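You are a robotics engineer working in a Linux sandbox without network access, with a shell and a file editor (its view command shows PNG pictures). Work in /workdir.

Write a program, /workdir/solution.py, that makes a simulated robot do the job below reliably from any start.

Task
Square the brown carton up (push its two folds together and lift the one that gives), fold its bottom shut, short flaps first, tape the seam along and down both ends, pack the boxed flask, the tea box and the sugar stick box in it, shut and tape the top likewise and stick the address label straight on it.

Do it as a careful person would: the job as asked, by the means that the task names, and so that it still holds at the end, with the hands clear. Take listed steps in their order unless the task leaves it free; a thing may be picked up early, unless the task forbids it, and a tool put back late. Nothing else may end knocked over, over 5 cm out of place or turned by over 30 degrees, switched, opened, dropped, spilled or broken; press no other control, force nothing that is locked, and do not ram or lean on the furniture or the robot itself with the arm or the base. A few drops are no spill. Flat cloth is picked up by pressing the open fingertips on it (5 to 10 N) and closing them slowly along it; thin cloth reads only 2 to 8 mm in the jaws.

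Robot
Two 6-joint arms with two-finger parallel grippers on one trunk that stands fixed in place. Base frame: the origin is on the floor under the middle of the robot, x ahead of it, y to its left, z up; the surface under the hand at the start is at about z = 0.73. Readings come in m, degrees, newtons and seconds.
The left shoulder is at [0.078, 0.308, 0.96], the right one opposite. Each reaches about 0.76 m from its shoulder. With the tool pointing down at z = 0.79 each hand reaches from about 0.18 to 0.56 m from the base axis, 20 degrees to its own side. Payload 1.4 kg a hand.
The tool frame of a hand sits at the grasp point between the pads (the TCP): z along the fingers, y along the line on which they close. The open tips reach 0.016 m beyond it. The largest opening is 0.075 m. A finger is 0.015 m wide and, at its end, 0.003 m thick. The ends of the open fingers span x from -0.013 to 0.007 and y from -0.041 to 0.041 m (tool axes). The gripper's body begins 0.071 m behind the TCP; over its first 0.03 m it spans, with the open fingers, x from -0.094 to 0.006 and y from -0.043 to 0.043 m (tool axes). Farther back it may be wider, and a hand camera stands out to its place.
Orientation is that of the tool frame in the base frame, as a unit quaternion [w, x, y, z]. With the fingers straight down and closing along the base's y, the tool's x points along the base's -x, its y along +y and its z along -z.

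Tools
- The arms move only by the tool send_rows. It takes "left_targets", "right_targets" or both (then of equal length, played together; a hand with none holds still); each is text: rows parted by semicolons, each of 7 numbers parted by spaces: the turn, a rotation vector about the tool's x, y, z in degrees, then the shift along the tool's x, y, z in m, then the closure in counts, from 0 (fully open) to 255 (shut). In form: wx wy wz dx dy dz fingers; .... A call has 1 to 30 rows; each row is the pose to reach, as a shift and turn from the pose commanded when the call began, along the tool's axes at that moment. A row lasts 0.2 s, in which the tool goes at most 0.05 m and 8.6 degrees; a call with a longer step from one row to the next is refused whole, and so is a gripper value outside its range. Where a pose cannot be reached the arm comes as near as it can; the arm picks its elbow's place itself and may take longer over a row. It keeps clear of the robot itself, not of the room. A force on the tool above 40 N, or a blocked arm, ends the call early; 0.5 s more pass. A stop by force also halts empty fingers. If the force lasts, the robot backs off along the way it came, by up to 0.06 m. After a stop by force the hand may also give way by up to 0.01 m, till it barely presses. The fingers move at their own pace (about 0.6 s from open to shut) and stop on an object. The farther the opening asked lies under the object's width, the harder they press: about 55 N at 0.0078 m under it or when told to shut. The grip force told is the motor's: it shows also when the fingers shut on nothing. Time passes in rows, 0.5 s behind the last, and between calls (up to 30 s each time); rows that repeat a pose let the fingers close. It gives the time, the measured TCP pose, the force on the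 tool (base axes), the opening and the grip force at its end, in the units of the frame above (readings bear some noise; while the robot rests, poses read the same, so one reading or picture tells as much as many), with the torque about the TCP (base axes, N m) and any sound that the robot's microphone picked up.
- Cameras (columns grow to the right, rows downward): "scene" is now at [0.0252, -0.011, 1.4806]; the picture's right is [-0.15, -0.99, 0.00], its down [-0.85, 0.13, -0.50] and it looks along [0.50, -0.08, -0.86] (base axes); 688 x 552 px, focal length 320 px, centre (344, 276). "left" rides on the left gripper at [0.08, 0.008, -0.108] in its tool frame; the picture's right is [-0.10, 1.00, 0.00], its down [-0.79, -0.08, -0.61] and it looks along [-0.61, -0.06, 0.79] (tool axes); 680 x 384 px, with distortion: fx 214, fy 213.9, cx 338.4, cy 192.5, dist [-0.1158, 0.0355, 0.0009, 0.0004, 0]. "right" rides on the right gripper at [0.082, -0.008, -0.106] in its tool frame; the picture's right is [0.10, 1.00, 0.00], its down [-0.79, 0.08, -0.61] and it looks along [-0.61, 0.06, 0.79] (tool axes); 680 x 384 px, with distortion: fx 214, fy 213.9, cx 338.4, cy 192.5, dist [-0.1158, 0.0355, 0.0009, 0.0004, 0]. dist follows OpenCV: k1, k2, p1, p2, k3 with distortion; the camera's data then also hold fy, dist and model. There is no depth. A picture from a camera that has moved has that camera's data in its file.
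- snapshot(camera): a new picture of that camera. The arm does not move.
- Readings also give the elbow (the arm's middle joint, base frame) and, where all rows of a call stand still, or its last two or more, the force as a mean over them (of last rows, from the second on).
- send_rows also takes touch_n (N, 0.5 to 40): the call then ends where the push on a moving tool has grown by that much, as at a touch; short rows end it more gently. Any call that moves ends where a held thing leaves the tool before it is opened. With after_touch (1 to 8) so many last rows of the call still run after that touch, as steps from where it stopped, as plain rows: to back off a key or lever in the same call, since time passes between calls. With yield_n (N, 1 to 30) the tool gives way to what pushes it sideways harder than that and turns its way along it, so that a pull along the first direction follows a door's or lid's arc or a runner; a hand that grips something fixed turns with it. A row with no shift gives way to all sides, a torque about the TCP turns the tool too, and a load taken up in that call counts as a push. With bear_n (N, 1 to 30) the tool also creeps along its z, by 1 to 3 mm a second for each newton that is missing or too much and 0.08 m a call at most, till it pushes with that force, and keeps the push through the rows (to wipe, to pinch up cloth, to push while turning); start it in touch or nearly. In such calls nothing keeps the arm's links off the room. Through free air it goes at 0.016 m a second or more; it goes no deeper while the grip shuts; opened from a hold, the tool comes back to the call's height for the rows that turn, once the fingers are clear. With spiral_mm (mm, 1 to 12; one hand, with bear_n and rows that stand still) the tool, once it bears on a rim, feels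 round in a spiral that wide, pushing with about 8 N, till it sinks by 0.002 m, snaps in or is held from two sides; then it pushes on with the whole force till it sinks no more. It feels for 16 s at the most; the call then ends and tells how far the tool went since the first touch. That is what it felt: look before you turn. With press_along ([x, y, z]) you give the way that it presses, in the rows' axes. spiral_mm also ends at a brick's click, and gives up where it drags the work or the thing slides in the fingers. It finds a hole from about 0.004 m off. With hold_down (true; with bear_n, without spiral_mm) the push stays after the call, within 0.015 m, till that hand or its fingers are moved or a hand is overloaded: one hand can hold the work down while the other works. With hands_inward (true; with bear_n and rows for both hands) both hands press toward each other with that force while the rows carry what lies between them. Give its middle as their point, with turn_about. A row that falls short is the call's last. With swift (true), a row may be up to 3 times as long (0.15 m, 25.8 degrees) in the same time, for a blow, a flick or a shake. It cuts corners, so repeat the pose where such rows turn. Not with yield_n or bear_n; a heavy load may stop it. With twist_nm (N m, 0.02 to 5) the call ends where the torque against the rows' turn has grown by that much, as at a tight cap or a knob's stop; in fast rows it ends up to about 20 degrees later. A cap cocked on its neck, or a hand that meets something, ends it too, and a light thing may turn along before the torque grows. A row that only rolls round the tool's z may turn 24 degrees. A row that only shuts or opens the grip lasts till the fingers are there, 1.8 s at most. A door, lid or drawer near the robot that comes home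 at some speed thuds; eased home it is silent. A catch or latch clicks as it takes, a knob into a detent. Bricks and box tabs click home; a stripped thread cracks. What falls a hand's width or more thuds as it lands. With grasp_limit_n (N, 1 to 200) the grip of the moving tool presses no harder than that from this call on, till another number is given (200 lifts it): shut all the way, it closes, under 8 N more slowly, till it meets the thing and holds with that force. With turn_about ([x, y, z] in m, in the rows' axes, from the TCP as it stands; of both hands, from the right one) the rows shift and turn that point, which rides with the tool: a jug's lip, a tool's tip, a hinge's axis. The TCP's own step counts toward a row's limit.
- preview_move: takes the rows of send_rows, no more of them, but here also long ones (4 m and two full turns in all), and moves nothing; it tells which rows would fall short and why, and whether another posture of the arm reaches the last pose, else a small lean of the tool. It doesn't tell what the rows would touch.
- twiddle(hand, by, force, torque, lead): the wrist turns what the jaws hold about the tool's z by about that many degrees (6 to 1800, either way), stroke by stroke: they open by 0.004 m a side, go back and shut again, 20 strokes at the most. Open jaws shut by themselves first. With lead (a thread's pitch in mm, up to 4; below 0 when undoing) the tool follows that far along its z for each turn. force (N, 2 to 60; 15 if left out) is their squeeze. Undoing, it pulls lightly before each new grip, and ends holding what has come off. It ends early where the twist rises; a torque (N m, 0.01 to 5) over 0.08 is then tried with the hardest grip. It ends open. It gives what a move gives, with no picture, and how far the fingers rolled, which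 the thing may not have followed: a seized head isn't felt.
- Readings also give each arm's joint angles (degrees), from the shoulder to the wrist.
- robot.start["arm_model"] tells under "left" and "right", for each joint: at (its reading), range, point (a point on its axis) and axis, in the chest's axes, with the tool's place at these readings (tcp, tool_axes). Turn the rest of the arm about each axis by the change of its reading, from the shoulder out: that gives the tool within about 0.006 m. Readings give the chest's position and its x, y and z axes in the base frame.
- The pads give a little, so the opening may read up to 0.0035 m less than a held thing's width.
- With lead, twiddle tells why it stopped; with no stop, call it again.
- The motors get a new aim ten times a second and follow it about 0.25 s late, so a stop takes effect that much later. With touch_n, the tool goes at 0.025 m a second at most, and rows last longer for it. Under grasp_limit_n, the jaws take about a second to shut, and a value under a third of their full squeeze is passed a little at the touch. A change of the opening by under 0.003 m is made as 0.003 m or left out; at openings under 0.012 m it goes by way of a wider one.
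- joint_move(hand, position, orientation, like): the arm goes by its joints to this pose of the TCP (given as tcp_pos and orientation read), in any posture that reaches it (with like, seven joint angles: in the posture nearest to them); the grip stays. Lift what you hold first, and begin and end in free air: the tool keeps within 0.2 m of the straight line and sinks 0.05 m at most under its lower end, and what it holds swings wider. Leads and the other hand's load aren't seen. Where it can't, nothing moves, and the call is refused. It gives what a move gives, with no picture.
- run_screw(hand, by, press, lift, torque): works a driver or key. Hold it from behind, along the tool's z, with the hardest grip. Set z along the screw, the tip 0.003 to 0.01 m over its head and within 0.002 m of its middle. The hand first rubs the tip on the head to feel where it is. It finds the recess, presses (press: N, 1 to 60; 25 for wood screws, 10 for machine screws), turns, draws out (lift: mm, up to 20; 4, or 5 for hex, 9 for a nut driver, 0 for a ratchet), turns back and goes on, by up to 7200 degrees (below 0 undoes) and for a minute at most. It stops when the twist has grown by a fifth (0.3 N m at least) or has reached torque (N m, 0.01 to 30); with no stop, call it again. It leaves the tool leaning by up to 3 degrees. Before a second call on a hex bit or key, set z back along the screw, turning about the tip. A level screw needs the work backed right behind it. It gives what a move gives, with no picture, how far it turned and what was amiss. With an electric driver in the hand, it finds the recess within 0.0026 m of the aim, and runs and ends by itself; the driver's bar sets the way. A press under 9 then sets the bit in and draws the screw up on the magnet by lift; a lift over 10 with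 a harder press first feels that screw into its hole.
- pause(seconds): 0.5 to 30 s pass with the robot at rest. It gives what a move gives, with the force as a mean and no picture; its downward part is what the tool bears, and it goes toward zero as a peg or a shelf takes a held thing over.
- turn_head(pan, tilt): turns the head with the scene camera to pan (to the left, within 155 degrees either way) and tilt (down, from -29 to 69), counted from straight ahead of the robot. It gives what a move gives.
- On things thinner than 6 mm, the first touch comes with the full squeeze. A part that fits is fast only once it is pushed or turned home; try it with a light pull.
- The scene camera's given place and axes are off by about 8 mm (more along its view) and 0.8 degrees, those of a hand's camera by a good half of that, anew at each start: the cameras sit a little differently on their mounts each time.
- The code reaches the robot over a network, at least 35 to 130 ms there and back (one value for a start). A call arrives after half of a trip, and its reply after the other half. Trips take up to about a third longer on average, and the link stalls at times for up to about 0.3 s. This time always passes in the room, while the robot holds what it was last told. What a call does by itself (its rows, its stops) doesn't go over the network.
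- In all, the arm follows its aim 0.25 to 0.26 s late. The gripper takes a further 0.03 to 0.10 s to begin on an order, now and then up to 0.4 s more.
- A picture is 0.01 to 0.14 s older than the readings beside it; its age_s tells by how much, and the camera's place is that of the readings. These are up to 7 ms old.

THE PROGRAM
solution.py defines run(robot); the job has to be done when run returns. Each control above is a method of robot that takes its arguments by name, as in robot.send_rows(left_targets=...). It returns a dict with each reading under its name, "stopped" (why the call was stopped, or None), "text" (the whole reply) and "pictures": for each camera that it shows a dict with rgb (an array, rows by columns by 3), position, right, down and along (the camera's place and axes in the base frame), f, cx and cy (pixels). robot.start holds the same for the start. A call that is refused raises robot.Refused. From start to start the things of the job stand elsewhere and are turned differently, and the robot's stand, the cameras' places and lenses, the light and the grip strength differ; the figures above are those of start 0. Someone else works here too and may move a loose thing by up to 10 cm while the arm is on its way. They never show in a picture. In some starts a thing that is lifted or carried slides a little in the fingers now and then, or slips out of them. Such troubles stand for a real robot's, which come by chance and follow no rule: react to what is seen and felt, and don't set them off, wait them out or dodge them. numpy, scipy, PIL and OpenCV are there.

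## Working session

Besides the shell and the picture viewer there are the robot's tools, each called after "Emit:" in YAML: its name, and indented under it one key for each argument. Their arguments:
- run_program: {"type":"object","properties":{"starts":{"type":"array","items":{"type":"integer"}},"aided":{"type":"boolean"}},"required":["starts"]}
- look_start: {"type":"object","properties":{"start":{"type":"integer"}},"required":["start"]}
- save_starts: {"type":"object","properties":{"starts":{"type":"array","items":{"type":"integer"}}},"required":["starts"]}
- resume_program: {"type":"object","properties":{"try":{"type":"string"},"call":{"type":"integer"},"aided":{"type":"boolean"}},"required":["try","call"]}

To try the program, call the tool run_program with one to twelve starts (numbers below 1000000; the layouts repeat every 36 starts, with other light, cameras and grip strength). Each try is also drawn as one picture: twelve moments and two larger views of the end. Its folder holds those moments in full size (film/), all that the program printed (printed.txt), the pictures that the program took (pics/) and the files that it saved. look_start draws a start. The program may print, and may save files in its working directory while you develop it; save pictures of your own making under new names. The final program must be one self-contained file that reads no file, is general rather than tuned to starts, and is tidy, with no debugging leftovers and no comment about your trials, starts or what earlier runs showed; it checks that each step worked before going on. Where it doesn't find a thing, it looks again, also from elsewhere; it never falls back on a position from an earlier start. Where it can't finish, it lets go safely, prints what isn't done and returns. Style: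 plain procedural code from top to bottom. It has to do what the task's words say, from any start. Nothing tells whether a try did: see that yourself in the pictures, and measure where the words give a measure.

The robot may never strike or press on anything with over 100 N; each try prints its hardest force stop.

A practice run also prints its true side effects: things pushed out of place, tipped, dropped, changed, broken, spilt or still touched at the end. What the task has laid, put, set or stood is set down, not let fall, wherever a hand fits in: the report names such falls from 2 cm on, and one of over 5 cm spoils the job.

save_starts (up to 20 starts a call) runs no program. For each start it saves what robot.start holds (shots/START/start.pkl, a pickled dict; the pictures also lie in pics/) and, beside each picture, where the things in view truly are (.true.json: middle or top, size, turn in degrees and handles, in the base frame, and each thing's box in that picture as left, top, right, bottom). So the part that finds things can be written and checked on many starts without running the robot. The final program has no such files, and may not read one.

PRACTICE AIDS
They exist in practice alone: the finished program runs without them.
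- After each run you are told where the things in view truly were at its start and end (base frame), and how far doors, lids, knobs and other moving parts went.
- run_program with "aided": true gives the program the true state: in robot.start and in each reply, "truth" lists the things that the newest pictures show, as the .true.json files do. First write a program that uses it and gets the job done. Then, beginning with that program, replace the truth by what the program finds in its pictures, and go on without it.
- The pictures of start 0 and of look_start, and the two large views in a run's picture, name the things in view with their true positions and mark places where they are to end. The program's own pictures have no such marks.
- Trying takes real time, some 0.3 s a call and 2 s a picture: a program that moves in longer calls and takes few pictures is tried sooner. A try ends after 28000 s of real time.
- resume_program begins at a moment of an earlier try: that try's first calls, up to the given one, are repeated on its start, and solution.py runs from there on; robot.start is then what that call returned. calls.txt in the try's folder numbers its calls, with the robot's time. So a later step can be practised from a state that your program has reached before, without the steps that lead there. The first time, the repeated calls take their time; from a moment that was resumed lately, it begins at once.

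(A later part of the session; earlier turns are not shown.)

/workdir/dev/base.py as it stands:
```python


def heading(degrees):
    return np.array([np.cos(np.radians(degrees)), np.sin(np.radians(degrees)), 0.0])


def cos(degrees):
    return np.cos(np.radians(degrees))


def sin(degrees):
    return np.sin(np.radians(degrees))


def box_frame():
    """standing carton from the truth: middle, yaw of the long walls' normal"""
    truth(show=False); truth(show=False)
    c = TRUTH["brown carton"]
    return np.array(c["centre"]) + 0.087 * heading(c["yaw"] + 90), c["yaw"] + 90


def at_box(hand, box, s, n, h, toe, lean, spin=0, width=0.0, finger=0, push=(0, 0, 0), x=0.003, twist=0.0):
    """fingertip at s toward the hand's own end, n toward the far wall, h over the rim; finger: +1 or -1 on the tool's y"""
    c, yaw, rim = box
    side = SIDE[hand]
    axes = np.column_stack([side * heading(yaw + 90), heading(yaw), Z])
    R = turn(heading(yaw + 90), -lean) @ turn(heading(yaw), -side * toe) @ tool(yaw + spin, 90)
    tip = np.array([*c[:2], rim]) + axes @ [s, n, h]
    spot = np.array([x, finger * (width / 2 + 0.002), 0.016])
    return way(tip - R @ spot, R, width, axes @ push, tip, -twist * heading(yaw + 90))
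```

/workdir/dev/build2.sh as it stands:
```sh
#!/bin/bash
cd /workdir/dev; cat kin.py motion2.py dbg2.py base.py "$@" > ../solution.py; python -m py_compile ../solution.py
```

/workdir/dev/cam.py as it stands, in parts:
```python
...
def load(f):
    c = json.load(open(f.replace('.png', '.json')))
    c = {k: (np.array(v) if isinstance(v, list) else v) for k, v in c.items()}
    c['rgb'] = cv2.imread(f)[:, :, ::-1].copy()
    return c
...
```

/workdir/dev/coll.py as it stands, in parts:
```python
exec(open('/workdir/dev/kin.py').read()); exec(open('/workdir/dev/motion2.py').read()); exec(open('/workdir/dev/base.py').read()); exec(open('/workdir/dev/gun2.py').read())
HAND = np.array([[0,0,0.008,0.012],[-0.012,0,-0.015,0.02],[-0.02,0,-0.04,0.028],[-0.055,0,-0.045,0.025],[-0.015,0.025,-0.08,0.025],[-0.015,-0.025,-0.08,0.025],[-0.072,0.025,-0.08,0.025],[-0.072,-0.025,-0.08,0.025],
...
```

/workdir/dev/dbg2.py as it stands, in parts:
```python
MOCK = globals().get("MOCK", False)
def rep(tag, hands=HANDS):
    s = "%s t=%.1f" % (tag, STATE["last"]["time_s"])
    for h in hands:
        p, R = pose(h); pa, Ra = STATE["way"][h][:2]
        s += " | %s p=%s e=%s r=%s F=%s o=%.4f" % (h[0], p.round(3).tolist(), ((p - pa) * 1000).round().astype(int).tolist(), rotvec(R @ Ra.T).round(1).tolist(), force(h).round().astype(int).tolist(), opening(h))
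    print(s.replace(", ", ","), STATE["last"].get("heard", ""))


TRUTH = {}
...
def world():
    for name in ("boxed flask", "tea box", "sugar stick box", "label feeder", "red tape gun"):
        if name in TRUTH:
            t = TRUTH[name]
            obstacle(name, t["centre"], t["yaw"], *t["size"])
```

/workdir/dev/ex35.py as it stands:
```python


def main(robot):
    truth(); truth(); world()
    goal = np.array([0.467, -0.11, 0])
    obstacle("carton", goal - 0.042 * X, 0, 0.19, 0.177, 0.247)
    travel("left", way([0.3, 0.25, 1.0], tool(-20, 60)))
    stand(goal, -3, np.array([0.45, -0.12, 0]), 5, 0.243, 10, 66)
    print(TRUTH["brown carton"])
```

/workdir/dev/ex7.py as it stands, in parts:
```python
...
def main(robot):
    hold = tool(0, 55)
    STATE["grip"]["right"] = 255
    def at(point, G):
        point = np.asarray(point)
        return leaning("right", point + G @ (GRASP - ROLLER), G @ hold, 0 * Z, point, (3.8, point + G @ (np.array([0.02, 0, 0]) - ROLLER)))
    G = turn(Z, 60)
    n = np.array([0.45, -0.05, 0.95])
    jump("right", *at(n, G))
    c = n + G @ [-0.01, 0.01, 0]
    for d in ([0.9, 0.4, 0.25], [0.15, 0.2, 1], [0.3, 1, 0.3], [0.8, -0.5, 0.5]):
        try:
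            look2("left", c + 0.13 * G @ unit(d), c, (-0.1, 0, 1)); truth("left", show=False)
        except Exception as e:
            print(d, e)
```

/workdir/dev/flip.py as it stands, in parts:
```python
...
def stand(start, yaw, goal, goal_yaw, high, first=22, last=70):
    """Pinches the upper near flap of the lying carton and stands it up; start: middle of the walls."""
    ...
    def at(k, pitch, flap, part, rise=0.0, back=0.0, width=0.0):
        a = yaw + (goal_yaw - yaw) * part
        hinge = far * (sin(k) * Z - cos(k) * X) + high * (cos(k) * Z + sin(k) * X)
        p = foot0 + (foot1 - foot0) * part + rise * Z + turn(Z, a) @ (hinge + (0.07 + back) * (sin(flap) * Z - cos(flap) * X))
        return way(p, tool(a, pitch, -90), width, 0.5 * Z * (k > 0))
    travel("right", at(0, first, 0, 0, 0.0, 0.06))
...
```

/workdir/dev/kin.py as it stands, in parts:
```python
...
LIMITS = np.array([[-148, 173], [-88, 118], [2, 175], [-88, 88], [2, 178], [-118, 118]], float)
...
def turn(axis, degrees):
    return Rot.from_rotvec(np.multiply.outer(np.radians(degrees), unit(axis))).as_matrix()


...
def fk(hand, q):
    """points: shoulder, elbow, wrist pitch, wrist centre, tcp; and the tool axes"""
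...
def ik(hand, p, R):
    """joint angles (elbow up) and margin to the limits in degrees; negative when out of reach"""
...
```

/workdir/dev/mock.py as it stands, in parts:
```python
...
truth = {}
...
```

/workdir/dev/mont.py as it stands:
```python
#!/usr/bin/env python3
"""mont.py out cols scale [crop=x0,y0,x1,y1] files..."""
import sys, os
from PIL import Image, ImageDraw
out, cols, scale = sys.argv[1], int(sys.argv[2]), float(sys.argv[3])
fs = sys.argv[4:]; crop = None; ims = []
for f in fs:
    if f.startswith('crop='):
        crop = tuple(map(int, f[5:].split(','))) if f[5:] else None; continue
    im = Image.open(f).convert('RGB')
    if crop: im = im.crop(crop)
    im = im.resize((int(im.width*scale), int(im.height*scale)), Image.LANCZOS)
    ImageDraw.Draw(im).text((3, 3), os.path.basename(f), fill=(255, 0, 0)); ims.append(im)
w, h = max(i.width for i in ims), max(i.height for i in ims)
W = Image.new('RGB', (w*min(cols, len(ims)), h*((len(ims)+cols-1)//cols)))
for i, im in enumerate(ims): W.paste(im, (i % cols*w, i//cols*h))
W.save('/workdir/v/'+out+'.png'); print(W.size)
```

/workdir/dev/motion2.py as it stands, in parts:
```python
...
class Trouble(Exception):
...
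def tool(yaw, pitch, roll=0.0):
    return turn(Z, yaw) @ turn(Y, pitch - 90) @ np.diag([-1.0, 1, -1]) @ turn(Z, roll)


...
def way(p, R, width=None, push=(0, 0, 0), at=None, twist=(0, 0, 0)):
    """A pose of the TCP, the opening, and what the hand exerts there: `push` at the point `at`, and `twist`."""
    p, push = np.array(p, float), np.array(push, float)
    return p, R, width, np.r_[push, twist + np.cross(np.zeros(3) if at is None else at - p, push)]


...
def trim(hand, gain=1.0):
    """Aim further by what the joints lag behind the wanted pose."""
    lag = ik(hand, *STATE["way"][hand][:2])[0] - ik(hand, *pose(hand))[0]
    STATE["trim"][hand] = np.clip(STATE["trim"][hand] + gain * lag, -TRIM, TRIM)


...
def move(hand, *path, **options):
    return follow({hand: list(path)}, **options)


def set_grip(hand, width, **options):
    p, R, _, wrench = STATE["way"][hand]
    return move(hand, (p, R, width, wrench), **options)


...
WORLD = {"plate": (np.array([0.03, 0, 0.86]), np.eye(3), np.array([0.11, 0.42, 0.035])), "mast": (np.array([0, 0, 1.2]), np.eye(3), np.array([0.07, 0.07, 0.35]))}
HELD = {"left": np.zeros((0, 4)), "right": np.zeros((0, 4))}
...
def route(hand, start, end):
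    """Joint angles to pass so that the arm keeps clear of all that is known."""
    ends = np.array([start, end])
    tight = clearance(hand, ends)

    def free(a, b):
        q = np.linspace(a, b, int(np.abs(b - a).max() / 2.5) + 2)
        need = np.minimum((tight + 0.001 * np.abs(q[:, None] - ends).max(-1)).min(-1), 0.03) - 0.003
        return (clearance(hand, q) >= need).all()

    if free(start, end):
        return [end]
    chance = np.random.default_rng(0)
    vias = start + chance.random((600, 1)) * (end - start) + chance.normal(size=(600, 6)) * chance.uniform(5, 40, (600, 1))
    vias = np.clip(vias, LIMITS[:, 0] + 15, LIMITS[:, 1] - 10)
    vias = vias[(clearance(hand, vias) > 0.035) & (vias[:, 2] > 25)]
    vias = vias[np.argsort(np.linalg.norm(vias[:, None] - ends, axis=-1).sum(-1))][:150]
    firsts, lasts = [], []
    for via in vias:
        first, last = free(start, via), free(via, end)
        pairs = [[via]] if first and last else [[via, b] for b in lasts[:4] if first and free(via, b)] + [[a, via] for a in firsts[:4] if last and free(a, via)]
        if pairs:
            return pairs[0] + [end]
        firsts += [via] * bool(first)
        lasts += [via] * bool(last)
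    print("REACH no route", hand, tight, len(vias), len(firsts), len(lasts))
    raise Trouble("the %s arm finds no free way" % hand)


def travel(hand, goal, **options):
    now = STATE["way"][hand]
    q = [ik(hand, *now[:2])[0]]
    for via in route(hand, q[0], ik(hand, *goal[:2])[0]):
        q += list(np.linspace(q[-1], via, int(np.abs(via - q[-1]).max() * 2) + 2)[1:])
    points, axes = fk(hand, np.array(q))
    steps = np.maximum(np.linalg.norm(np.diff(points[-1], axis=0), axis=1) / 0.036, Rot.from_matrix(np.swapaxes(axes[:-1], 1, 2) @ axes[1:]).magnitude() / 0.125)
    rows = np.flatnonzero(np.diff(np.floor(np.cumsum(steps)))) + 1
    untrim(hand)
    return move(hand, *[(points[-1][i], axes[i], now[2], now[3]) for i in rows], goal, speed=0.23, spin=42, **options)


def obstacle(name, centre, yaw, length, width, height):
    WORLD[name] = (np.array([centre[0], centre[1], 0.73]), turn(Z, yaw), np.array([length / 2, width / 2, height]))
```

Emit:
resume_program:
  try: "073_start22"
  call: 242
  aided: true

```text
start 22: the program crashed; ended at 328 s after 3 calls; force stops 0; side effects: none; picture: runs/074_start22/film.png
truly, at the start (base frame, m): brown carton middle [0.445, -0.163, 0.732], turned -85.0 degrees; boxed flask middle [0.38, 0.192, 0.757], turned -95.0 degrees; brown carton inside top [0.401, -0.167, 0.818], turned -85.0 degrees; tea box middle [0.498, 0.166, 0.751], turned -114.0 degrees; sugar stick box middle [0.627, 0.003, 0.747], turned 144.0 degrees; address label middle [0.614, 0.207, 0.805], turned -104.0 degrees; brown carton left bottom flap middle [0.353, -0.136, 0.739], turned to 0.0 degrees (shut 90.0, open 0.0); brown carton front bottom flap middle [0.352, -0.171, 0.732], turned to 0.0 degrees (shut 90.0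, open 0.0); brown carton left wall middle [0.442, -0.128, 0.739], turned to 2.0 degrees (shut 90.0, open 0.0); brown carton back bottom flap middle [0.366, -0.34, 0.742], turned to 0.0 degrees (shut 90.0, open 0.0); brown carton left top flap middle [0.532, -0.12, 0.739], turned to 0.0 degrees (shut 90.0, open 0.0); brown carton back wall middle [0.459, -0.332, 0.742], turned to 178.0 degrees (shut 90.0, open 0.0); brown carton front top flap middle [0.539, -0.155, 0.732], turned to 0.0 degrees (shut 90.0, open 0.0); brown carton back top flap middle [0.553, -0.324, 0.742], turned to 0.0 degrees (shut 90.0, open 0.0)
truly, at the end (base frame, m): brown carton middle [0.468, -0.199, 0.853], turned 87.0 degrees; boxed flask middle [0.392, 0.387, 0.757], turned 174.0 degrees; tea box middle [0.491, 0.168, 0.751], turned -120.0 degrees; sugar stick box middle [0.491, 0.302, 0.747], turned 177.0 degrees; address label middle [0.608, 0.232, 0.805], turned -118.0 degrees; brown carton left wall middle [0.472, -0.116, 0.975], turned to 88.0 degrees (shut 90.0, open 0.0); brown carton left top flap middle [0.382, -0.112, 0.975], turned to 0.0 degrees (shut 90.0, open 0.0); brown carton left bottom flap middle [0.519, -0.119, 0.932], turned to 89.9 degrees (shut 90.0, open 0.0); brown carton front top flap middle [0.375, -0.194, 0.853], turned to 0.1 degrees (shut 90.0, open 0.0); brown carton front bottom flap middle [0.521, -0.158, 0.855], turned to 90.1 degrees (shut 90.0, open 0.0); brown carton back bottom flap middle [0.525, -0.071, 0.852], turned to 89.6 degrees (shut 90.0, open 0.0); brown carton back wall middle [0.477, -0.025, 0.854], turned to 92.0 degrees (shut 90.0, open 0.0); brown carton back top flap middle [0.383, -0.021, 0.854], turned to 0.2 degrees (shut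 90.0, open 0.0); brown carton right bottom flap middle [0.519, -0.11, 0.775], turned to 89.9 degrees (shut 90.0, open 0.0); brown carton right wall middle [0.473, -0.108, 0.732], turned to 88.0 degrees (shut 90.0, open 0.0); brown carton right top flap middle [0.383, -0.104, 0.733], turned to 1.2 degrees (shut 90.0, open 0.0)
truly, parts that move: brown carton left bottom flap turns from 90 (shut) to 0 (open) degrees: 0 at the start, 0 to 89.9 on the way, 89.9 at the end; brown carton front bottom flap turns from 90 (shut) to 0 (open) degrees: 0 at the start, 0 to 90.2 on the way, 90.1 at the end; brown carton left wall turns from 90 (shut) to 0 (open) degrees: 2 at the start, 2 to 88 on the way, 88 at the end; brown carton back bottom flap turns from 90 (shut) to 0 (open) degrees: 0 at the start, 0 to 89.6 on the way, 89.6 at the end; brown carton left top flap turns from 90 (shut) to 0 (open) degrees: 0 at the start, 0 to 0 on the way, 0 at the end; brown carton back wall turns from 90 (shut) to 0 (open) degrees: 178 at the start, 92 to 178 on the way, 92 at the end; brown carton front top flap turns from 90 (shut) to 0 (open) degrees: 0 at the start, 0 to 0.2 on the way, 0.1 at the end; brown carton back top flap turns from 90 (shut) to 0 (open) degrees: 0 at the start, 0 to 0.2 on the way, 0.2 at the end
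   T: kb=89 fb=90 lb=89 lw=88 rt=1 ([0.468, -0.199, 0.853], 87.0, 88)
   T: kb=89 fb=90 lb=89 lw=88 rt=1 ([0.468, -0.199, 0.853], 87.0, 88)
REACH no route right [0.0472 0.0091] 150 88 0
Traceback (most recent call last):
  File "solution.py", line 336, in run
    main(robot)
    ~~~~^^^^^^^
  File "solution.py", line 540, in main
    stand(goal, -3, np.array([0.45, -0.12, 0]), 5, 0.243, 10, 66)
    ~~~~~^^^^^^^^^^^^^^^^^^^^^^^^^^^^^^^^^^^^^^^^^^^^^^^^^^^^^^^^
  File "solution.py", line 526, in stand
    travel("right", at(0, first, 0, 0, 0.0, 0.06))
    ~~~~~~^^^^^^^^^^^^^^^^^^^^^^^^^^^^^^^^^^^^^^^^
  File "solution.py", line 293, in travel
    for via in route(hand, q[0], ik(hand, *goal[:2])[0]):
               ~~~~~^^^^^^^^^^^^^^^^^^^^^^^^^^^^^^^^^^^^
  File "solution.py", line 287, in route
    raise Trouble("the %s arm finds no free way" % hand)
<run_path>.Trouble: the right arm finds no free way
```

```bash
cd /workdir/dev; python - <<'E'
s=open('motion2.py').read()
a=s.index('    if free(start, end):'); b=s.index('def travel(')
s=s[:a]+'''    chance = np.random.default_rng(0)
    trees = [[[start]], [[end]]]
    for k in range(2000):
        ours, theirs = trees[k % 2], trees[1 - k % 2]
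        target = np.clip(ends[k % 2] + chance.normal(size=6) * chance.uniform(10, 50), LIMITS[:, 0] + [8, 8, 25, 8, 8, 8], LIMITS[:, 1] - 8)
        path = min(ours, key=lambda path: np.linalg.norm(path[-1] - target))
        if k > 0:
            step = path[-1] + (target - path[-1]) * min(1, 30 / np.linalg.norm(target - path[-1]))
            if not free(path[-1], step):
                continue
            path = path + [step]
            ours.append(path)
        rest = min(theirs, key=lambda rest: np.linalg.norm(rest[-1] - path[-1]))
        if free(path[-1], rest[-1]):
            path = rest + path[::-1] if k % 2 else path + rest[::-1]
            short = [start]
            while len(path) > 1:
                path = path[next(i for i in range(len(path) - 1, 0, -1) if i == 1 or free(path[0], path[i])):]
                short.append(path[0])
            return short[1:]
    print("REACH no route", hand, tight)
    raise Trouble("the %s arm finds no free way" % hand)


'''+s[b:]
open('motion2.py','w').write(s)
E
./build2.sh hold.py gun2.py flip.py ex35.py; time python mock.py ../runs/074_start22; cat > t.py <<'E'
exec(open('coll.py').read())
print(ik("right", np.array([0.27,-0.11,0.975]), tool(-3,10,-90)), fk("right", ik("right", np.array([0.27,-0.11,0.975]), tool(-3,10,-90))[0])[0])
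E
python t.py
```

```text
dry run ok
(array([ 78.6329,  -2.7019, 146.6461,  -3.4754, 166.9887, -40.2645]), np.float64(11.011316029488569)) [array([ 0.0639, -0.2804,  0.96  ]), array([ 0.0615, -0.2926,  1.2237]), array([ 0.0995, -0.1037,  1.061 ]), array([ 0.1088, -0.0575,  1.0039]), array([ 0.27 , -0.11 ,  0.975])]
real	0m0.397s
user	0m0.541s
sys	0m0.036s
```

```bash
cd /workdir/dev; sed -i 's/return way(p, tool(a, pitch, -90), width/return way(p, turn(Z, a) @ turn(Y, pitch) @ tool(20, 0, -90), width/' flip.py; sed -i 's/0.243, 10, 66/0.243, 20, 66/' ex35.py;  ./build2.sh hold.py gun2.py flip.py ex35.py; time python mock.py ../runs/074_start22
```

```text
dry run ok
real	0m0.379s
user	0m0.534s
sys	0m0.036s
```

Emit:
resume_program:
  try: "073_start22"
  call: 242
  aided: true

```text
start 22: the program ran to its end; ended at 349 s after 12 calls; force stops 0; side effects: none; picture: runs/075_start22/film.png
truly, at the start (base frame, m): brown carton middle [0.445, -0.163, 0.732], turned -85.0 degrees; boxed flask middle [0.38, 0.192, 0.757], turned -95.0 degrees; brown carton inside top [0.401, -0.167, 0.818], turned -85.0 degrees; tea box middle [0.498, 0.166, 0.751], turned -114.0 degrees; sugar stick box middle [0.627, 0.003, 0.747], turned 144.0 degrees; address label middle [0.614, 0.207, 0.805], turned -104.0 degrees; brown carton left bottom flap middle [0.353, -0.136, 0.739], turned to 0.0 degrees (shut 90.0, open 0.0); brown carton front bottom flap middle [0.352, -0.171, 0.732], turned to 0.0 degrees (shut 90.0, open 0.0); brown carton left wall middle [0.442, -0.128, 0.739], turned to 2.0 degrees (shut 90.0, open 0.0); brown carton back bottom flap middle [0.366, -0.34, 0.742], turned to 0.0 degrees (shut 90.0, open 0.0); brown carton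 left top flap middle [0.532, -0.12, 0.739], turned to 0.0 degrees (shut 90.0, open 0.0); brown carton back wall middle [0.459, -0.332, 0.742], turned to 178.0 degrees (shut 90.0, open 0.0); brown carton front top flap middle [0.539, -0.155, 0.732], turned to 0.0 degrees (shut 90.0, open 0.0); brown carton back top flap middle [0.553, -0.324, 0.742], turned to 0.0 degrees (shut 90.0, open 0.0)
truly, at the end (base frame, m): brown carton middle [0.453, -0.208, 0.782], turned -171.0 degrees; boxed flask middle [0.392, 0.387, 0.757], turned 174.0 degrees; brown carton inside top [0.439, -0.122, 0.738], turned -171.0 degrees; tea box middle [0.491, 0.168, 0.751], turned -120.0 degrees; sugar stick box middle [0.491, 0.302, 0.747], turned 177.0 degrees; address label middle [0.608, 0.232, 0.805], turned -118.0 degrees; brown carton left top flap middle [0.557, -0.103, 0.873], turned to -1.4 degrees (shut 90.0, open 0.0); brown carton front top flap middle [0.453, -0.208, 0.876], turned to 0.1 degrees (shut 90.0, open 0.0); brown carton left wall middle [0.556, -0.103, 0.783], turned to 88.0 degrees (shut 90.0, open 0.0); brown carton back top flap middle [0.419, -0.038, 0.877], turned to 0.2 degrees (shut 90.0, open 0.0); brown carton left bottom flap middle [0.514, -0.112, 0.736], turned to 89.8 degrees (shut 90.0, open 0.0); brown carton back wall middle [0.419, -0.038, 0.783], turned to 92.0 degrees (shut 90.0, open 0.0); brown carton front bottom flap middle [0.446, -0.165, 0.732], turned to 90.1 degrees (shut 90.0, open 0.0); brown carton back bottom flap middle [0.426, -0.08, 0.732], turned to 89.9 degrees (shut 90.0, open 0.0); brown carton right top flap middle [0.317, -0.143, 0.873], turned to 1.3 degrees (shut 90.0, open 0.0); brown carton right bottom flap middle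 [0.358, -0.134, 0.736], turned to 89.8 degrees (shut 90.0, open 0.0)
truly, parts that move: brown carton left bottom flap turns from 90 (shut) to 0 (open) degrees: 0 at the start, 0 to 89.8 on the way, 89.8 at the end; brown carton front bottom flap turns from 90 (shut) to 0 (open) degrees: 0 at the start, 0 to 90.1 on the way, 90.1 at the end; brown carton left wall turns from 90 (shut) to 0 (open) degrees: 2 at the start, 2 to 88 on the way, 88 at the end; brown carton back bottom flap turns from 90 (shut) to 0 (open) degrees: 0 at the start, 0 to 89.9 on the way, 89.9 at the end; brown carton left top flap turns from 90 (shut) to 0 (open) degrees: 0 at the start, -9 to 10.8 on the way, -1.4 at the end; brown carton back wall turns from 90 (shut) to 0 (open) degrees: 178 at the start, 92 to 178 on the way, 92 at the end; brown carton front top flap turns from 90 (shut) to 0 (open) degrees: 0 at the start, 0 to 0.1 on the way, 0.1 at the end; brown carton back top flap turns from 90 (shut) to 0 (open) degrees: 0 at the start, 0 to 0.2 on the way, 0.2 at the end
   T: lw=88 rt=1 ([0.468, -0.199, 0.853], 87.0, 88)
   T: lw=88 rt=1 ([0.468, -0.199, 0.853], 87.0, 88)
pinch t=339.7 | r p=[0.352,-0.1,0.991] e=[6,4,18] r=[2.0,-2.9,-0.3] F=[-1,-1,2] o=0.0056 
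   T: kb=89 fb=90 lb=89 lt=-2 lw=88 rb=89 rt=1 ([0.431, -0.216, 0.836], -176.0, 90)
   T: kb=89 fb=90 lb=89 lt=10 lw=88 rb=89 rt=1 ([0.445, -0.212, 0.808], -176.0, 90)
   T: kb=89 fb=90 lb=89 lt=-1 lw=88 rb=89 rt=1 ([0.453, -0.208, 0.782], -171.0, 90)
{'name': 'brown carton', 'centre': [0.453, -0.208, 0.782], 'size': [0.24, 0.101, 0.004], 'yaw': -171.0, 'tilt': 90, 'foot_top_z': [0.732, 0.833]}
```

```bash
cd /workdir/dev
ls ../shots/0 ../shots/0/pics; python - <<'E'
import json
exec(open('coll.py').read())
for s in range(36):
    T={}
    import glob
    for f in glob.glob('/workdir/shots/%d/**/*.true.json'%s, recursive=True):
        j=json.load(open(f)); j=j['things'] if isinstance(j,dict) and 'things' in j else j
        for t in j: T[t['name']]=t
    out=[]
    for n in ('boxed flask','tea box','sugar stick box'):
        if n not in T: out.append('-'); continue
        t=T[n]; c=np.array(t['centre']); c[2]=0.73+t['size'][2]-0.012
        r=[]
        for a in (t['yaw'],t['yaw']+180):
            ok=[p for p in range(30,125,2) if min(ik('left',c,tool(a,p))[1],ik('left',c+0.04*Z,tool(a,p))[1])>3]
            if ok: r.append((ok[0],ok[-1]))
        out.append('%.2f,%5.2f y%4d %-20s'%(c[0],c[1],t['yaw'],str(r).replace(' ','')))
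    print(s,' | '.join(out))
E
```

```text
../shots/0:
pics
start.pkl

../shots/0/pics:
000_left.json
000_left.png
000_left.true.json
000_right.json
000_right.png
000_right.true.json
000_scene.json
000_scene.png
000_scene.true.json
0 0.33, 0.04 y -90 [(30,120)]           | 0.43, 0.17 y   1 [(30,110)]           | 0.45,-0.03 y   0 [(30,84)]           
1 0.32, 0.14 y-105 [(30,124),(66,124)]  | 0.49, 0.18 y 106 [(96,124),(30,110)]  | 0.44, 0.07 y   2 [(30,102)]          
2 0.40, 0.10 y  90 [(90,124),(30,122)]  | 0.52, 0.17 y  33 [(30,96)]            | 0.55,-0.03 y   0 [(30,62)]           
3 0.32, 0.07 y -85 [(30,124)]           | 0.37, 0.25 y 131 [(30,124)]           | 0.48, 0.05 y  77 [(64,124),(30,102)] 
4 0.27, 0.05 y -90 [(30,124)]           | 0.39, 0.11 y  17 [(30,120)]           | 0.44,-0.07 y -12 [(30,78)]           
5 0.37, 0.08 y -84 [(30,118)]           | 0.56, 0.17 y -99 [(40,88),(72,122)]   | 0.51, 0.02 y  -8 [(30,78)]           
6 0.45, 0.20 y -94 [(30,124),(52,124)]  | 0.62, 0.25 y -66 [(30,62),(98,124)]   | 0.58, 0.07 y  -2 [(30,68)]           
7 0.38, 0.24 y  98 [(68,124),(30,124)]  | 0.51, 0.20 y  96 [(64,124),(30,116)]  | 0.42, 0.05 y  24 [(30,114),(94,124)] 
8 0.42, 0.15 y -92 [(30,124),(70,124)]  | 0.53, 0.30 y 108 [(62,124),(30,116)]  | 0.53, 0.12 y -13 [(30,84)]           
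9 0.38, 0.20 y -90 [(30,124),(66,124)]  | 0.50, 0.30 y 173 [(30,98)]            | 0.50, 0.12 y   0 [(30,92)]           
10 0.26, 0.08 y -78 [(30,124)]           | 0.39, 0.04 y -12 [(30,106)]           | 0.54,-0.09 y  30 []                  
11 0.26, 0.12 y -94 [(30,124),(100,124)] | 0.41, 0.25 y-170 [(30,116)]           | 0.38, 0.10 y  -4 [(30,114)]          
12 0.33, 0.10 y -86 [(30,124),(120,124)] | 0.46, 0.05 y  18 [(30,100)]           | 0.48, 0.20 y-163 [(30,104)]          
13 0.27, 0.06 y  96 [(30,124)]           | 0.40, 0.12 y  27 [(30,122),(104,124)] | 0.40,-0.01 y-134 [(36,124),(32,124)] 
14 0.31, 0.18 y -90 [(30,124),(80,124)]  | 0.41, 0.23 y -85 [(30,124),(62,124)]  | 0.57, 0.10 y   5 [(30,74)]           
15 0.36, 0.03 y -94 [(30,116),(120,124)] | 0.48, 0.11 y -26 [(30,94)]            | 0.52,-0.07 y   8 [(30,56)]           
16 0.32, 0.05 y  84 [(110,124),(30,124)] | 0.46, 0.16 y  -5 [(30,102)]           | 0.44,-0.00 y  -9 [(30,90)]           
17 0.38, 0.10 y -90 [(30,124),(96,124)]  | 0.50, 0.21 y -57 [(30,102)]           | 0.53, 0.00 y 166 [(30,72)]           
18 0.39, 0.12 y -87 [(30,124),(92,124)]  | 0.52, 0.17 y  89 [(58,124),(30,114)]  | 0.51, 0.03 y  25 [(30,80),(112,124)] 
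19 0.33, 0.04 y -86 [(30,118)]           | 0.45, 0.15 y 112 [(30,112)]           | 0.45,-0.06 y  18 [(30,80),(90,124)]  
20 0.43, 0.10 y -90 [(30,118),(88,124)]  | 0.51, 0.23 y  14 [(30,96)]            | 0.54, 0.04 y 115 [(30,72)]           
21 0.42, 0.02 y -88 [(30,104)]           | 0.55, 0.04 y-177 [(30,70)]            | 0.71,-0.04 y   0 []                  
22 0.38, 0.19 y -95 [(30,124),(60,124)]  | 0.50, 0.17 y-114 [(44,124),(30,124)]  | 0.63, 0.00 y 144 [(30,52)]           
23 0.37, 0.21 y -90 [(30,124),(64,124)]  | 0.53, 0.36 y  42 [(30,94)]            | 0.48, 0.13 y   7 [(30,98)]           
24 0.33, 0.15 y -90 [(30,124),(86,124)]  | 0.49, 0.23 y-157 [(30,102)]           | 0.43, 0.09 y -14 [(30,102)]          
25 0.29, 0.26 y -87 [(34,124),(64,124)]  | 0.45, 0.21 y -16 [(30,108)]           | 0.42, 0.10 y-177 [(30,108)]          
26 0.34, 0.14 y -91 [(30,124),(86,124)]  | 0.43, 0.24 y -60 [(30,122),(120,124)] | 0.45, 0.07 y   0 [(30,100)]          
27 0.38, 0.25 y -95 [(38,124),(46,124)]  | 0.50, 0.18 y 115 [(30,104)]           | 0.42, 0.05 y  36 [(30,124),(66,124)] 
28 0.42,-0.00 y  82 [(98,124),(30,100)]  | 0.56, 0.16 y  69 [(34,96),(66,124)]   | 0.53,-0.06 y-178 [(30,58)]           
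29 0.33, 0.12 y -75 [(30,124)]           | 0.45, 0.22 y 129 [(30,114)]           | 0.46, 0.06 y 171 [(30,96)]           
30 0.38, 0.04 y 102 [(30,108)]           | 0.50,-0.02 y  80 [(88,124),(30,72)]   | 0.39,-0.10 y 177 [(30,82)]           
31 0.33, 0.09 y -86 [(30,124),(124,124)] | 0.50, 0.16 y-161 [(30,98)]            | 0.43, 0.01 y  86 [(108,124),(30,102)]
32 0.39, 0.03 y  85 [(108,124),(30,112)] | 0.49, 0.09 y-139 [(72,124),(30,104)]  | 0.51,-0.05 y-119 []                  
33 0.38, 0.16 y  92 [(80,124),(30,124)]  | 0.47, 0.10 y  78 [(56,124),(30,124)]  | 0.46,-0.04 y 178 [(30,82)]           
34 0.32, 0.11 y -89 [(30,124),(102,124)] | 0.40, 0.26 y   8 [(30,118)]           | 0.47, 0.14 y  59 [(30,124),(50,124)] 
35 0.35, 0.12 y  89 [(88,124),(30,124)]  | 0.56, 0.19 y -91 [(30,92),(68,124)]   | 0.50, 0.01 y -12 [(30,78)]           
```

```bash
cd /workdir/dev; cat > pack.py <<'E'


SIZES = {"boxed flask": (0.17, 0.054, 0.054), "tea box": (0.115, 0.052, 0.042), "sugar stick box": (0.11, 0.045, 0.035)}
WEIGHT = {"boxed flask": 2.5, "tea box": 0.7, "sugar stick box": 1.0}


def holding(name, centre, G, pitch, ahead, width=0.0, weight=0.0, push=(0, 0, 0)):
    """The way of a hand that holds a box with its middle at `centre` and axes G."""
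    p = centre + G @ [ahead, 0, SIZES[name][2] / 2 - 0.007]
    return way(p, G @ tool(0, pitch), width, weight * Z + push, centre)


def take_box(hand, name, centre, yaw, pitch, ahead):
    length, width, height = SIZES[name]
    def at(rise, *rest):
        return holding(name, np.array([*centre[:2], 0.73 + height / 2 + rise]), turn(Z, yaw), pitch, ahead, *rest)
    set_grip(hand, 0.075)
    travel(hand, at(0.06, 0.075))
    move(hand, at(0.035, 0.075), speed=0.1); trim(hand)
    move(hand, at(0, 0.075), speed=0.08)
    move(hand, at(0), grasp_limit_n=14); rep("grip " + name, [hand])
    WORLD.pop(name)
    move(hand, at(0.01, 0, WEIGHT[name]), at(0.07, 0, WEIGHT[name]), speed=0.1); rep("lifted", [hand])
    p, R = at(0)[:2]
    points = np.array([*centre[:2], 0.73 + height / 2]) + np.outer(np.linspace(-0.5, 0.5, 4) * (length - width), heading(yaw))
    HELD[hand] = np.c_[(points - p) @ R, np.full(4, 0.7 * width)]


def pack_box(name, c, yaw, pitch, ahead, s, n0, n1, tilt):
    length, width, height = SIZES[name]
    def at(n, rise, lean=tilt, opening=0.0, weight=WEIGHT[name], along=s):
        low = width / 2 * sin(abs(lean)) + height / 2 * cos(lean)
        centre = np.array([*c[:2], 0.7375 + low + rise]) + along * heading(yaw - 90) + n * heading(yaw)
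        return holding(name, centre, turn(Z, yaw - 90) @ turn(X, lean), pitch, ahead, opening, weight)
    travel("left", at(0, 0.22, 0, along=0.01))
    move("left", at(0, 0.2, 0, along=0.01), speed=0.06); trim("left"); rep("over", ["left"]); truth(); truth("left")
    move("left", at(0, 0.13, 0, along=0.015), at(n0 / 2, 0.09, tilt / 2), at(n0, 0.06), speed=0.08); rep("in", ["left"]); truth()
    move("left", at(n0, 0.008), at(n1, 0.005), speed=0.05); rep("aside", ["left"]); truth()
    move("left", at(n1 - 0.003 * np.sign(tilt), -0.004, weight=0), speed=0.04); rep("down", ["left"]); truth("left")
    n = n1 - 0.003 * np.sign(tilt)
    HELD["left"] = np.zeros((0, 4))
    move("left", *[at(n, 0, opening=width + 0.006, weight=0)] * 3, at(n - 0.04 * np.tan(np.radians(tilt)), 0.04, opening=width + 0.006, weight=0), speed=0.05); truth()
    move("left", at(0, 0.1, 0, 0.04, 0, 0.02), at(0, 0.22, 0, 0.04, 0, 0.01), speed=0.12); truth(); truth("left")
    print(TRUTH[name])


def upright_frame():
    truth(show=False); truth(show=False)
    c = TRUTH["brown carton"]
    yaw = (c["yaw"] + 90 + 60) % 180 - 60
    m = np.array(c["centre"])
    other = np.array(TRUTH["back wall"]["centre"])
    return m + 0.087 * np.sign((other - m) @ heading(yaw)) * heading(yaw), yaw
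E
cat > ex36.py <<'E'


def main(robot):
    truth(); truth()
    TRUTH.setdefault("boxed flask", {"centre": [0.392, 0.387, 0.757], "yaw": 174.0, "size": SIZES["boxed flask"]})
    world()
    goal = np.array([0.467, -0.11, 0])
    obstacle("carton", goal - 0.042 * X, 0, 0.19, 0.177, 0.247)
    travel("left", way([0.3, 0.3, 1.0], tool(0, 60)))
    stand(goal, -3, np.array([0.45, -0.08, 0]), -40, 0.243, 20, 66)
    c, yaw = upright_frame(); print(c, yaw)
    if MOCK: c, yaw = np.array([0.45, -0.08, 0]), 50
    obstacle("carton", c, yaw, 0.18, 0.25, 0.19)
    travel("right", way([0.3, -0.42, 1.0], tool(-20, 60)))
    for name, ahead, s, n0, n1, tilt in (("boxed flask", 0, 0.02, 0.03, 0.052, 22), ("tea box", 0.02, 0.0, -0.02, 0.005, 12), ("sugar stick box", 0.0, 0.05, -0.052, -0.052, -22)):
        t = TRUTH[name]
        take_box("left", name, np.array(t["centre"]), (t["yaw"] + 135) % 180 - 135, 64, ahead)
        if not MOCK: c, yaw = upright_frame(); print(c, yaw)
        obstacle("carton", c, yaw, 0.18, 0.25, 0.19)
        pack_box(name, c, yaw, 64, ahead, s, n0, n1, tilt)
    travel("left", way([0.3, 0.3, 1.0], tool(0, 60))); truth()
E
./build2.sh flip.py pack.py ex36.py; python mock.py ../runs/074_start22
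```

```text
REACH way left 21 [ 0.4577 -0.0864  1.0045] (array([44.4465, 59.1726, 13.7608, 81.1346, 91.9476,  3.998 ]), np.float64(-29.77440327567038))
REACH way left 0 [ 0.4577 -0.0864  0.9845] (array([44.4465, 61.0086, 13.7608, 79.2986, 91.9476,  3.998 ]), np.float64(-19.80052880467187))
REACH way left 1 [ 0.4577 -0.0864  1.0045] (array([44.4465, 59.1726, 13.7608, 81.1346, 91.9476,  3.998 ]), np.float64(-29.77440327567038))
REACH way left 0 [ 0.4577 -0.0864  1.0045] (array([44.4465, 59.1726, 13.7608, 81.1346, 91.9476,  3.998 ]), np.float64(-29.77440327567038))
REACH way left 22 [ 0.473  -0.0993  0.9925] (array([44.2823, 61.2829, 13.7608, 79.0194, 91.8758,  3.8503]), np.float64(-41.12112490251185))
REACH way left 0 [ 0.473  -0.0993  0.9725] (array([44.2823, 63.1169, 13.7608, 77.1853, 91.8758,  3.8503]), np.float64(-31.792165906847416))
REACH way left 0 [ 0.4768 -0.1025  0.9025] (array([44.2431, 70.1972, 13.7608, 70.104 , 91.8587,  3.815 ]), np.float64(-8.588093621489046))
REACH way left 0 [ 0.4806 -0.1057  0.8725] (array([44.2047, 73.4938, 13.7608, 66.8062, 91.8419,  3.7804]), np.float64(-3.9755364475744237))
REACH way left 1 [ 0.473  -0.0993  0.9925] (array([44.2823, 61.2829, 13.7608, 79.0194, 91.8758,  3.8503]), np.float64(-41.12112490251185))
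REACH way left 0 [ 0.473  -0.0993  0.9925] (array([44.2823, 61.2829, 13.7608, 79.0194, 91.8758,  3.8503]), np.float64(-41.12112490251185))
REACH way left 18 [ 0.4577 -0.0864  0.9855] (array([44.4465, 60.9152, 13.7608, 79.392 , 91.9476,  3.998 ]), np.float64(-20.28591971257876))
REACH way left 0 [ 0.4577 -0.0864  0.9655] (array([44.4465, 62.8155, 13.7608, 77.4917, 91.9476,  3.998 ]), np.float64(-10.85371320281281))
REACH way left 1 [ 0.4729 -0.1305  0.8593] (array([43.2934, 75.5229, 13.7608, 63.8218, 81.603 ,  7.8516]), np.float64(-7.504597374619282))
REACH way left 1 [ 0.4577 -0.0864  0.9855] (array([44.4465, 60.9152, 13.7608, 79.392 , 91.9476,  3.998 ]), np.float64(-20.28591971257876))
```

```bash
cd /workdir/dev; python - <<'E'
s=open('pack.py').read()
s=s.replace("return holding(name, centre, turn(Z, yaw - 90) @ turn(X, lean), pitch, ahead, opening, weight)","return holding(name, centre, turn(Z, yaw - 90) @ turn(X, lean) @ turn(Y, -np.interp(rise, [0.1, 0.22], [0, 8])), pitch, ahead, opening, weight)")
s=s.replace("def pack_box(name, c, yaw, pitch, ahead, s, n0, n1, tilt):","def pack_box(name, c, yaw, pitch, ahead, s, n0, n1, tilt):")
open('pack.py','w').write(s)
s=open('ex36.py').read()
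s=s.replace("0.45, -0.08","0.45, -0.05").replace(", 64, ahead",", 62, ahead")
open('ex36.py','w').write(s)
E
./build2.sh flip.py pack.py ex36.py; python mock.py ../runs/074_start22
```

```text
dry run ok
```

Emit:
resume_program:
  try: "073_start22"
  call: 242
  aided: true

```text
start 22: the program ran to its end; ended at 442 s after 86 calls; force stops 0; side effects: none; picture: runs/076_start22/film.png
truly, at the start (base frame, m): brown carton middle [0.445, -0.163, 0.732], turned -85.0 degrees; boxed flask middle [0.38, 0.192, 0.757], turned -95.0 degrees; brown carton inside top [0.401, -0.167, 0.818], turned -85.0 degrees; tea box middle [0.498, 0.166, 0.751], turned -114.0 degrees; sugar stick box middle [0.627, 0.003, 0.747], turned 144.0 degrees; address label middle [0.614, 0.207, 0.805], turned -104.0 degrees; brown carton left bottom flap middle [0.353, -0.136, 0.739], turned to 0.0 degrees (shut 90.0, open 0.0); brown carton front bottom flap middle [0.352, -0.171, 0.732], turned to 0.0 degrees (shut 90.0, open 0.0); brown carton left wall middle [0.442, -0.128, 0.739], turned to 2.0 degrees (shut 90.0, open 0.0); brown carton back bottom flap middle [0.366, -0.34, 0.742], turned to 0.0 degrees (shut 90.0, open 0.0); brown carton left top flap middle [0.532, -0.12, 0.739], turned to 0.0 degrees (shut 90.0, open 0.0); brown carton back wall middle [0.459, -0.332, 0.742], turned to 178.0 degrees (shut 90.0, open 0.0); brown carton front top flap middle [0.539, -0.155, 0.732], turned to 0.0 degrees (shut 90.0, open 0.0); brown carton back top flap middle [0.553, -0.324, 0.742], turned to 0.0 degrees (shut 90.0, open 0.0)
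truly, at the end (base frame, m): brown carton middle [0.387, -0.065, 0.783], turned 132.0 degrees; boxed flask middle [0.509, 0.016, 0.764], turned 132.0 degrees; brown carton inside top [0.452, -0.008, 0.738], turned 132.0 degrees; tea box middle [0.467, -0.018, 0.758], turned -47.0 degrees; sugar stick box middle [0.449, -0.095, 0.756], turned 132.0 degrees; address label middle [0.608, 0.232, 0.805], turned -118.0 degrees; brown carton right top flap middle [0.369, 0.086, 0.873], turned to -1.2 degrees (shut 90.0, open 0.0); red tape gun middle [0.41, -0.504, 0.759], turned 60.0 degrees; brown carton right wall middle [0.369, 0.086, 0.783], turned to 88.0 degrees (shut 90.0, open 0.0); brown carton back top flap middle [0.513, 0.055, 0.876], turned to 0.2 degrees (shut 90.0, open 0.0); brown carton right bottom flap middle [0.399, 0.054, 0.736], turned to 89.7 degrees (shut 90.0, open 0.0); brown carton front top flap middle [0.387, -0.066, 0.877], turned to -1.4 degrees (shut 90.0, open 0.0); brown carton back wall middle [0.513, 0.055, 0.782], turned to 92.0 degrees (shut 90.0, open 0.0); label feeder middle [0.631, 0.22, 0.767], turned -118.0 degrees; brown carton left top flap middle [0.532, -0.097, 0.873], turned to -1.5 degrees (shut 90.0, open 0.0); brown carton front bottom flap middle [0.419, -0.037, 0.733], turned to 90.0 degrees (shut 90.0, open 0.0)
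truly, parts that move: brown carton left bottom flap turns from 90 (shut) to 0 (open) degrees: 0 at the start, 0 to 89.8 on the way, 89.7 at the end; brown carton front bottom flap turns from 90 (shut) to 0 (open) degrees: 0 at the start, 0 to 90.1 on the way, 90 at the end; brown carton left wall turns from 90 (shut) to 0 (open) degrees: 2 at the start, 2 to 88 on the way, 88 at the end; brown carton back bottom flap turns from 90 (shut) to 0 (open) degrees: 0 at the start, 0 to 89.7 on the way, 89.7 at the end; brown carton left top flap turns from 90 (shut) to 0 (open) degrees: 0 at the start, -8.4 to 10.4 on the way, -1.5 at the end; brown carton back wall turns from 90 (shut) to 0 (open) degrees: 178 at the start, 92 to 178 on the way, 92 at the end; brown carton front top flap turns from 90 (shut) to 0 (open) degrees: 0 at the start, -1.4 to 0.1 on the way, -1.4 at the end; brown carton back top flap turns from 90 (shut) to 0 (open) degrees: 0 at the start, 0 to 0.2 on the way, 0.2 at the end
b=90 lb=89 lt=-1 lw=88 rt=-1 ([0.389, -0.091, 0.784], 141.0, 90)
in t=401.7 | l p=[0.462,-0.061,0.867] e=[17,-7,30] r=[-2.3,-4.7,0.7] F=[0,1,5] o=0.0510 
   T: kb=89 fb=90 ft=-1 lb=89 lt=-1 lw=88 rb=89 rt=-1 ([0.389, -0.091, 0.784], 141.0, 90)
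aside t=404.3 | l p=[0.465,-0.046,0.79] e=[4,-11,7] r=[-2.2,-1.2,0.2] F=[0,-2,1] o=0.0510 
   T: kb=89 fb=90 ft=-1 lb=89 lt=-1 lw=88 rb=89 ([0.381, -0.083, 0.784], 134.0, 90)
down t=405.4 | l p=[0.467,-0.047,0.784] e=[8,-10,11] r=[-2.6,-1.8,0.2] F=[1,-1,3] o=0.0510 
   T: kb=89 fb=90 ft=-1 lb=89 lt=-1 lw=88 rb=89 rt=-1 ([0.381, -0.083, 0.783], 134.0, 90)
   T: kb=89 fb=90 ft=-1 lb=89 lt=-1 lw=88 rb=89 ([0.382, -0.081, 0.783], 134.0, 90)
   T: kb=89 fb=90 ft=-1 lb=89 lt=-1 lw=88 rt=-1 ([0.382, -0.081, 0.783], 134.0, 90)
   T: fb=90 ft=-1 lb=89 lt=-1 lw=88 rt=-1 ([0.382, -0.081, 0.783], 134.0, 90)
{'name': 'tea box', 'centre': [0.459, -0.035, 0.758], 'size': [0.115, 0.052, 0.042], 'yaw': -46.0, 'tilt': 3, 'foot_top_z': [0.734, 0.782]}
grip sugar stick box t=420.4 | l p=[0.492,0.301,0.757] e=[1,-1,-1] r=[-0.2,-0.2,0.4] F=[0,-1,1] o=0.0448 
lifted t=422.0 | l p=[0.489,0.301,0.82] e=[-2,-1,-8] r=[-0.3,0.7,0.3] F=[0,-1,-2] o=0.0448 
[ 0.4446 -0.0206  0.783 ] 44.0
over t=427.6 | l p=[0.449,-0.027,0.972] e=[-1,0,7] r=[-0.5,-0.6,-0.5] F=[1,0,0] o=0.0445 
   T: fb=90 ft=-1 lb=89 lt=-1 lw=88 rb=89 rt=-1 ([0.382, -0.081, 0.783], 134.0, 90)
   T: kb=89 fb=90 ft=-1 lb=89 lt=-1 lw=88 rt=-1 ([0.382, -0.081, 0.783], 134.0, 90)
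in t=431.1 | l p=[0.445,-0.089,0.831] e=[0,1,-1] r=[0.2,-0.1,0.0] F=[-7,5,-1] o=0.0445 
   T: kb=89 fb=90 ft=-1 lb=89 lt=-1 lw=88 rb=89 ([0.382, -0.081, 0.783], 134.0, 90)
aside t=433.2 | l p=[0.449,-0.097,0.793] e=[4,-7,16] r=[-1.6,-1.1,-0.2] F=[1,-2,2] o=0.0445 
   T: kb=89 fb=90 ft=-1 lb=89 lt=-3 lw=88 rb=89 ([0.383, -0.081, 0.783], 134.0, 90)
down t=434.3 | l p=[0.451,-0.097,0.789] e=[4,-9,21] r=[-1.9,-1.1,-0.1] F=[-4,1,5] o=0.0442 
   T: kb=89 fb=90 ft=-1 lb=89 lt=-3 lw=88 rb=89 ([0.383, -0.082, 0.783], 134.0, 90)
   T: kb=89 fb=90 ft=-1 lb=89 lt=-1 lw=88 rb=89 rt=-1 ([0.387, -0.065, 0.783], 132.0, 90)
   T: kb=89 fb=90 ft=-1 lb=89 lt=-1 lw=88 rt=-1 ([0.387, -0.065, 0.783], 132.0, 90)
   T: fb=90 ft=-1 lb=89 lt=-1 lw=88 rb=89 rt=-1 ([0.387, -0.065, 0.783], 132.0, 90)
{'name': 'sugar stick box', 'centre': [0.449, -0.095, 0.756], 'size': [0.11, 0.045, 0.035], 'yaw': 132.0, 'tilt': 0, 'foot_top_z': [0.738, 0.773]}
   T: kt=0  kw=92  fb=90  ft=-1  lt=-1  rb=89  rt=-1  rw=88 ([0.387, -0.065, 0.783], 132.0, 90)
```

```bash
cd /workdir; grep -v "T:" runs/076_start22/printed.txt | cut -c1-150; ls runs/076_start22/pics/*.png | xargs -n1 basename | tr '\n' ' '
```

```text
pinch t=339.3 | r p=[0.35,-0.1,0.99] e=[5,3,17] r=[1.8,-3.0,-0.3] F=[0,0,3] o=0.0059 
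[ 0.4416 -0.0399  0.782 ] 56.0
grip boxed flask t=359.2 | l p=[0.389,0.388,0.775] e=[-3,1,-2] r=[-0.4,-0.1,-0.0] F=[4,0,1] o=0.0549 
lifted t=360.6 | l p=[0.389,0.388,0.842] e=[-3,1,-5] r=[-0.3,-0.1,0.2] F=[1,0,-3] o=0.0535 
[ 0.4416 -0.0399  0.782 ] 56.0
over t=367.5 | l p=[0.447,-0.045,0.996] e=[-1,-1,11] r=[-0.9,-1.2,-0.4] F=[-4,2,-3] o=0.0532 
in t=370.6 | l p=[0.472,-0.028,0.858] e=[1,4,7] r=[0.1,-0.4,-0.2] F=[0,0,0] o=0.0532 
aside t=373.1 | l p=[0.484,-0.007,0.801] e=[1,7,4] r=[1.3,-0.1,-0.6] F=[0,0,-1] o=0.0532 
down t=374.4 | l p=[0.484,-0.011,0.792] e=[2,6,5] r=[0.8,-0.4,0.3] F=[-3,3,4] o=0.0532 
{'name': 'boxed flask', 'centre': [0.496, 0.006, 0.764], 'size': [0.17, 0.054, 0.054], 'yaw': 140.0, 'tilt': 0, 'foot_top_z': [0.737, 0.792]}
grip tea box t=390.4 | l p=[0.48,0.151,0.763] e=[-1,0,-2] r=[0.1,0.4,0.2] F=[0,0,0] o=0.0518 
lifted t=392.0 | l p=[0.48,0.15,0.827] e=[-2,-1,-8] r=[0.0,0.9,0.1] F=[-2,0,-2] o=0.0510 
[ 0.4438 -0.0234  0.784 ] 51.0
over t=398.7 | l p=[0.464,-0.04,0.984] e=[-2,1,9] r=[-0.6,-0.8,-0.4] F=[-4,4,-3] o=0.0510 
in t=401.7 | l p=[0.462,-0.061,0.867] e=[17,-7,30] r=[-2.3,-4.7,0.7] F=[0,1,5] o=0.0510 
aside t=404.3 | l p=[0.465,-0.046,0.79] e=[4,-11,7] r=[-2.2,-1.2,0.2] F=[0,-2,1] o=0.0510 
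down t=405.4 | l p=[0.467,-0.047,0.784] e=[8,-10,11] r=[-2.6,-1.8,0.2] F=[1,-1,3] o=0.0510 
{'name': 'tea box', 'centre': [0.459, -0.035, 0.758], 'size': [0.115, 0.052, 0.042], 'yaw': -46.0, 'tilt': 3, 'foot_top_z': [0.734, 0.782]}
grip sugar stick box t=420.4 | l p=[0.492,0.301,0.757] e=[1,-1,-1] r=[-0.2,-0.2,0.4] F=[0,-1,1] o=0.0448 
lifted t=422.0 | l p=[0.489,0.301,0.82] e=[-2,-1,-8] r=[-0.3,0.7,0.3] F=[0,-1,-2] o=0.0448 
[ 0.4446 -0.0206  0.783 ] 44.0
over t=427.6 | l p=[0.449,-0.027,0.972] e=[-1,0,7] r=[-0.5,-0.6,-0.5] F=[1,0,0] o=0.0445 
in t=431.1 | l p=[0.445,-0.089,0.831] e=[0,1,-1] r=[0.2,-0.1,0.0] F=[-7,5,-1] o=0.0445 
aside t=433.2 | l p=[0.449,-0.097,0.793] e=[4,-7,16] r=[-1.6,-1.1,-0.2] F=[1,-2,2] o=0.0445 
down t=434.3 | l p=[0.451,-0.097,0.789] e=[4,-9,21] r=[-1.9,-1.1,-0.1] F=[-4,1,5] o=0.0442 
{'name': 'sugar stick box', 'centre': [0.449, -0.095, 0.756], 'size': [0.11, 0.045, 0.035], 'yaw': 132.0, 'tilt': 0, 'foot_top_z': [0.738, 0.773]}
299_scene.png 300_scene.png 301_scene.png 308_scene.png 310_scene.png 312_scene.png 313_scene.png 314_scene.png 322_scene.png 323_scene.png 326_scene.png 327_left.png 329_scene.png 331_scene.png 333_left.png 335_scene.png 337_scene.png 338_left.png 345_scene.png 346_scene.png 349_scene.png 350_left.png 352_scene.png 354_scene.png 356_left.png 358_scene.png 360_scene.png 361_left.png 368_scene.png 369_scene.png 372_scene.png 373_left.png 375_scene.png 377_scene.png 379_left.png 381_scene.png 383_scene.png 384_left.png 386_scene.png 
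```

```bash
cd /workdir; P=runs/076_start22/pics; python dev/mont.py a 4 1.2 crop=170,140,470,400 $P/326_scene.png $P/331_scene.png $P/337_scene.png $P/352_scene.png $P/354_scene.png $P/360_scene.png $P/377_scene.png $P/386_scene.png; python dev/mont.py b 3 0.7 $P/327_left.png $P/338_left.png $P/350_left.png $P/356_left.png $P/379_left.png $P/384_left.png
```

```text
(1440, 624)
(1425, 536)
```

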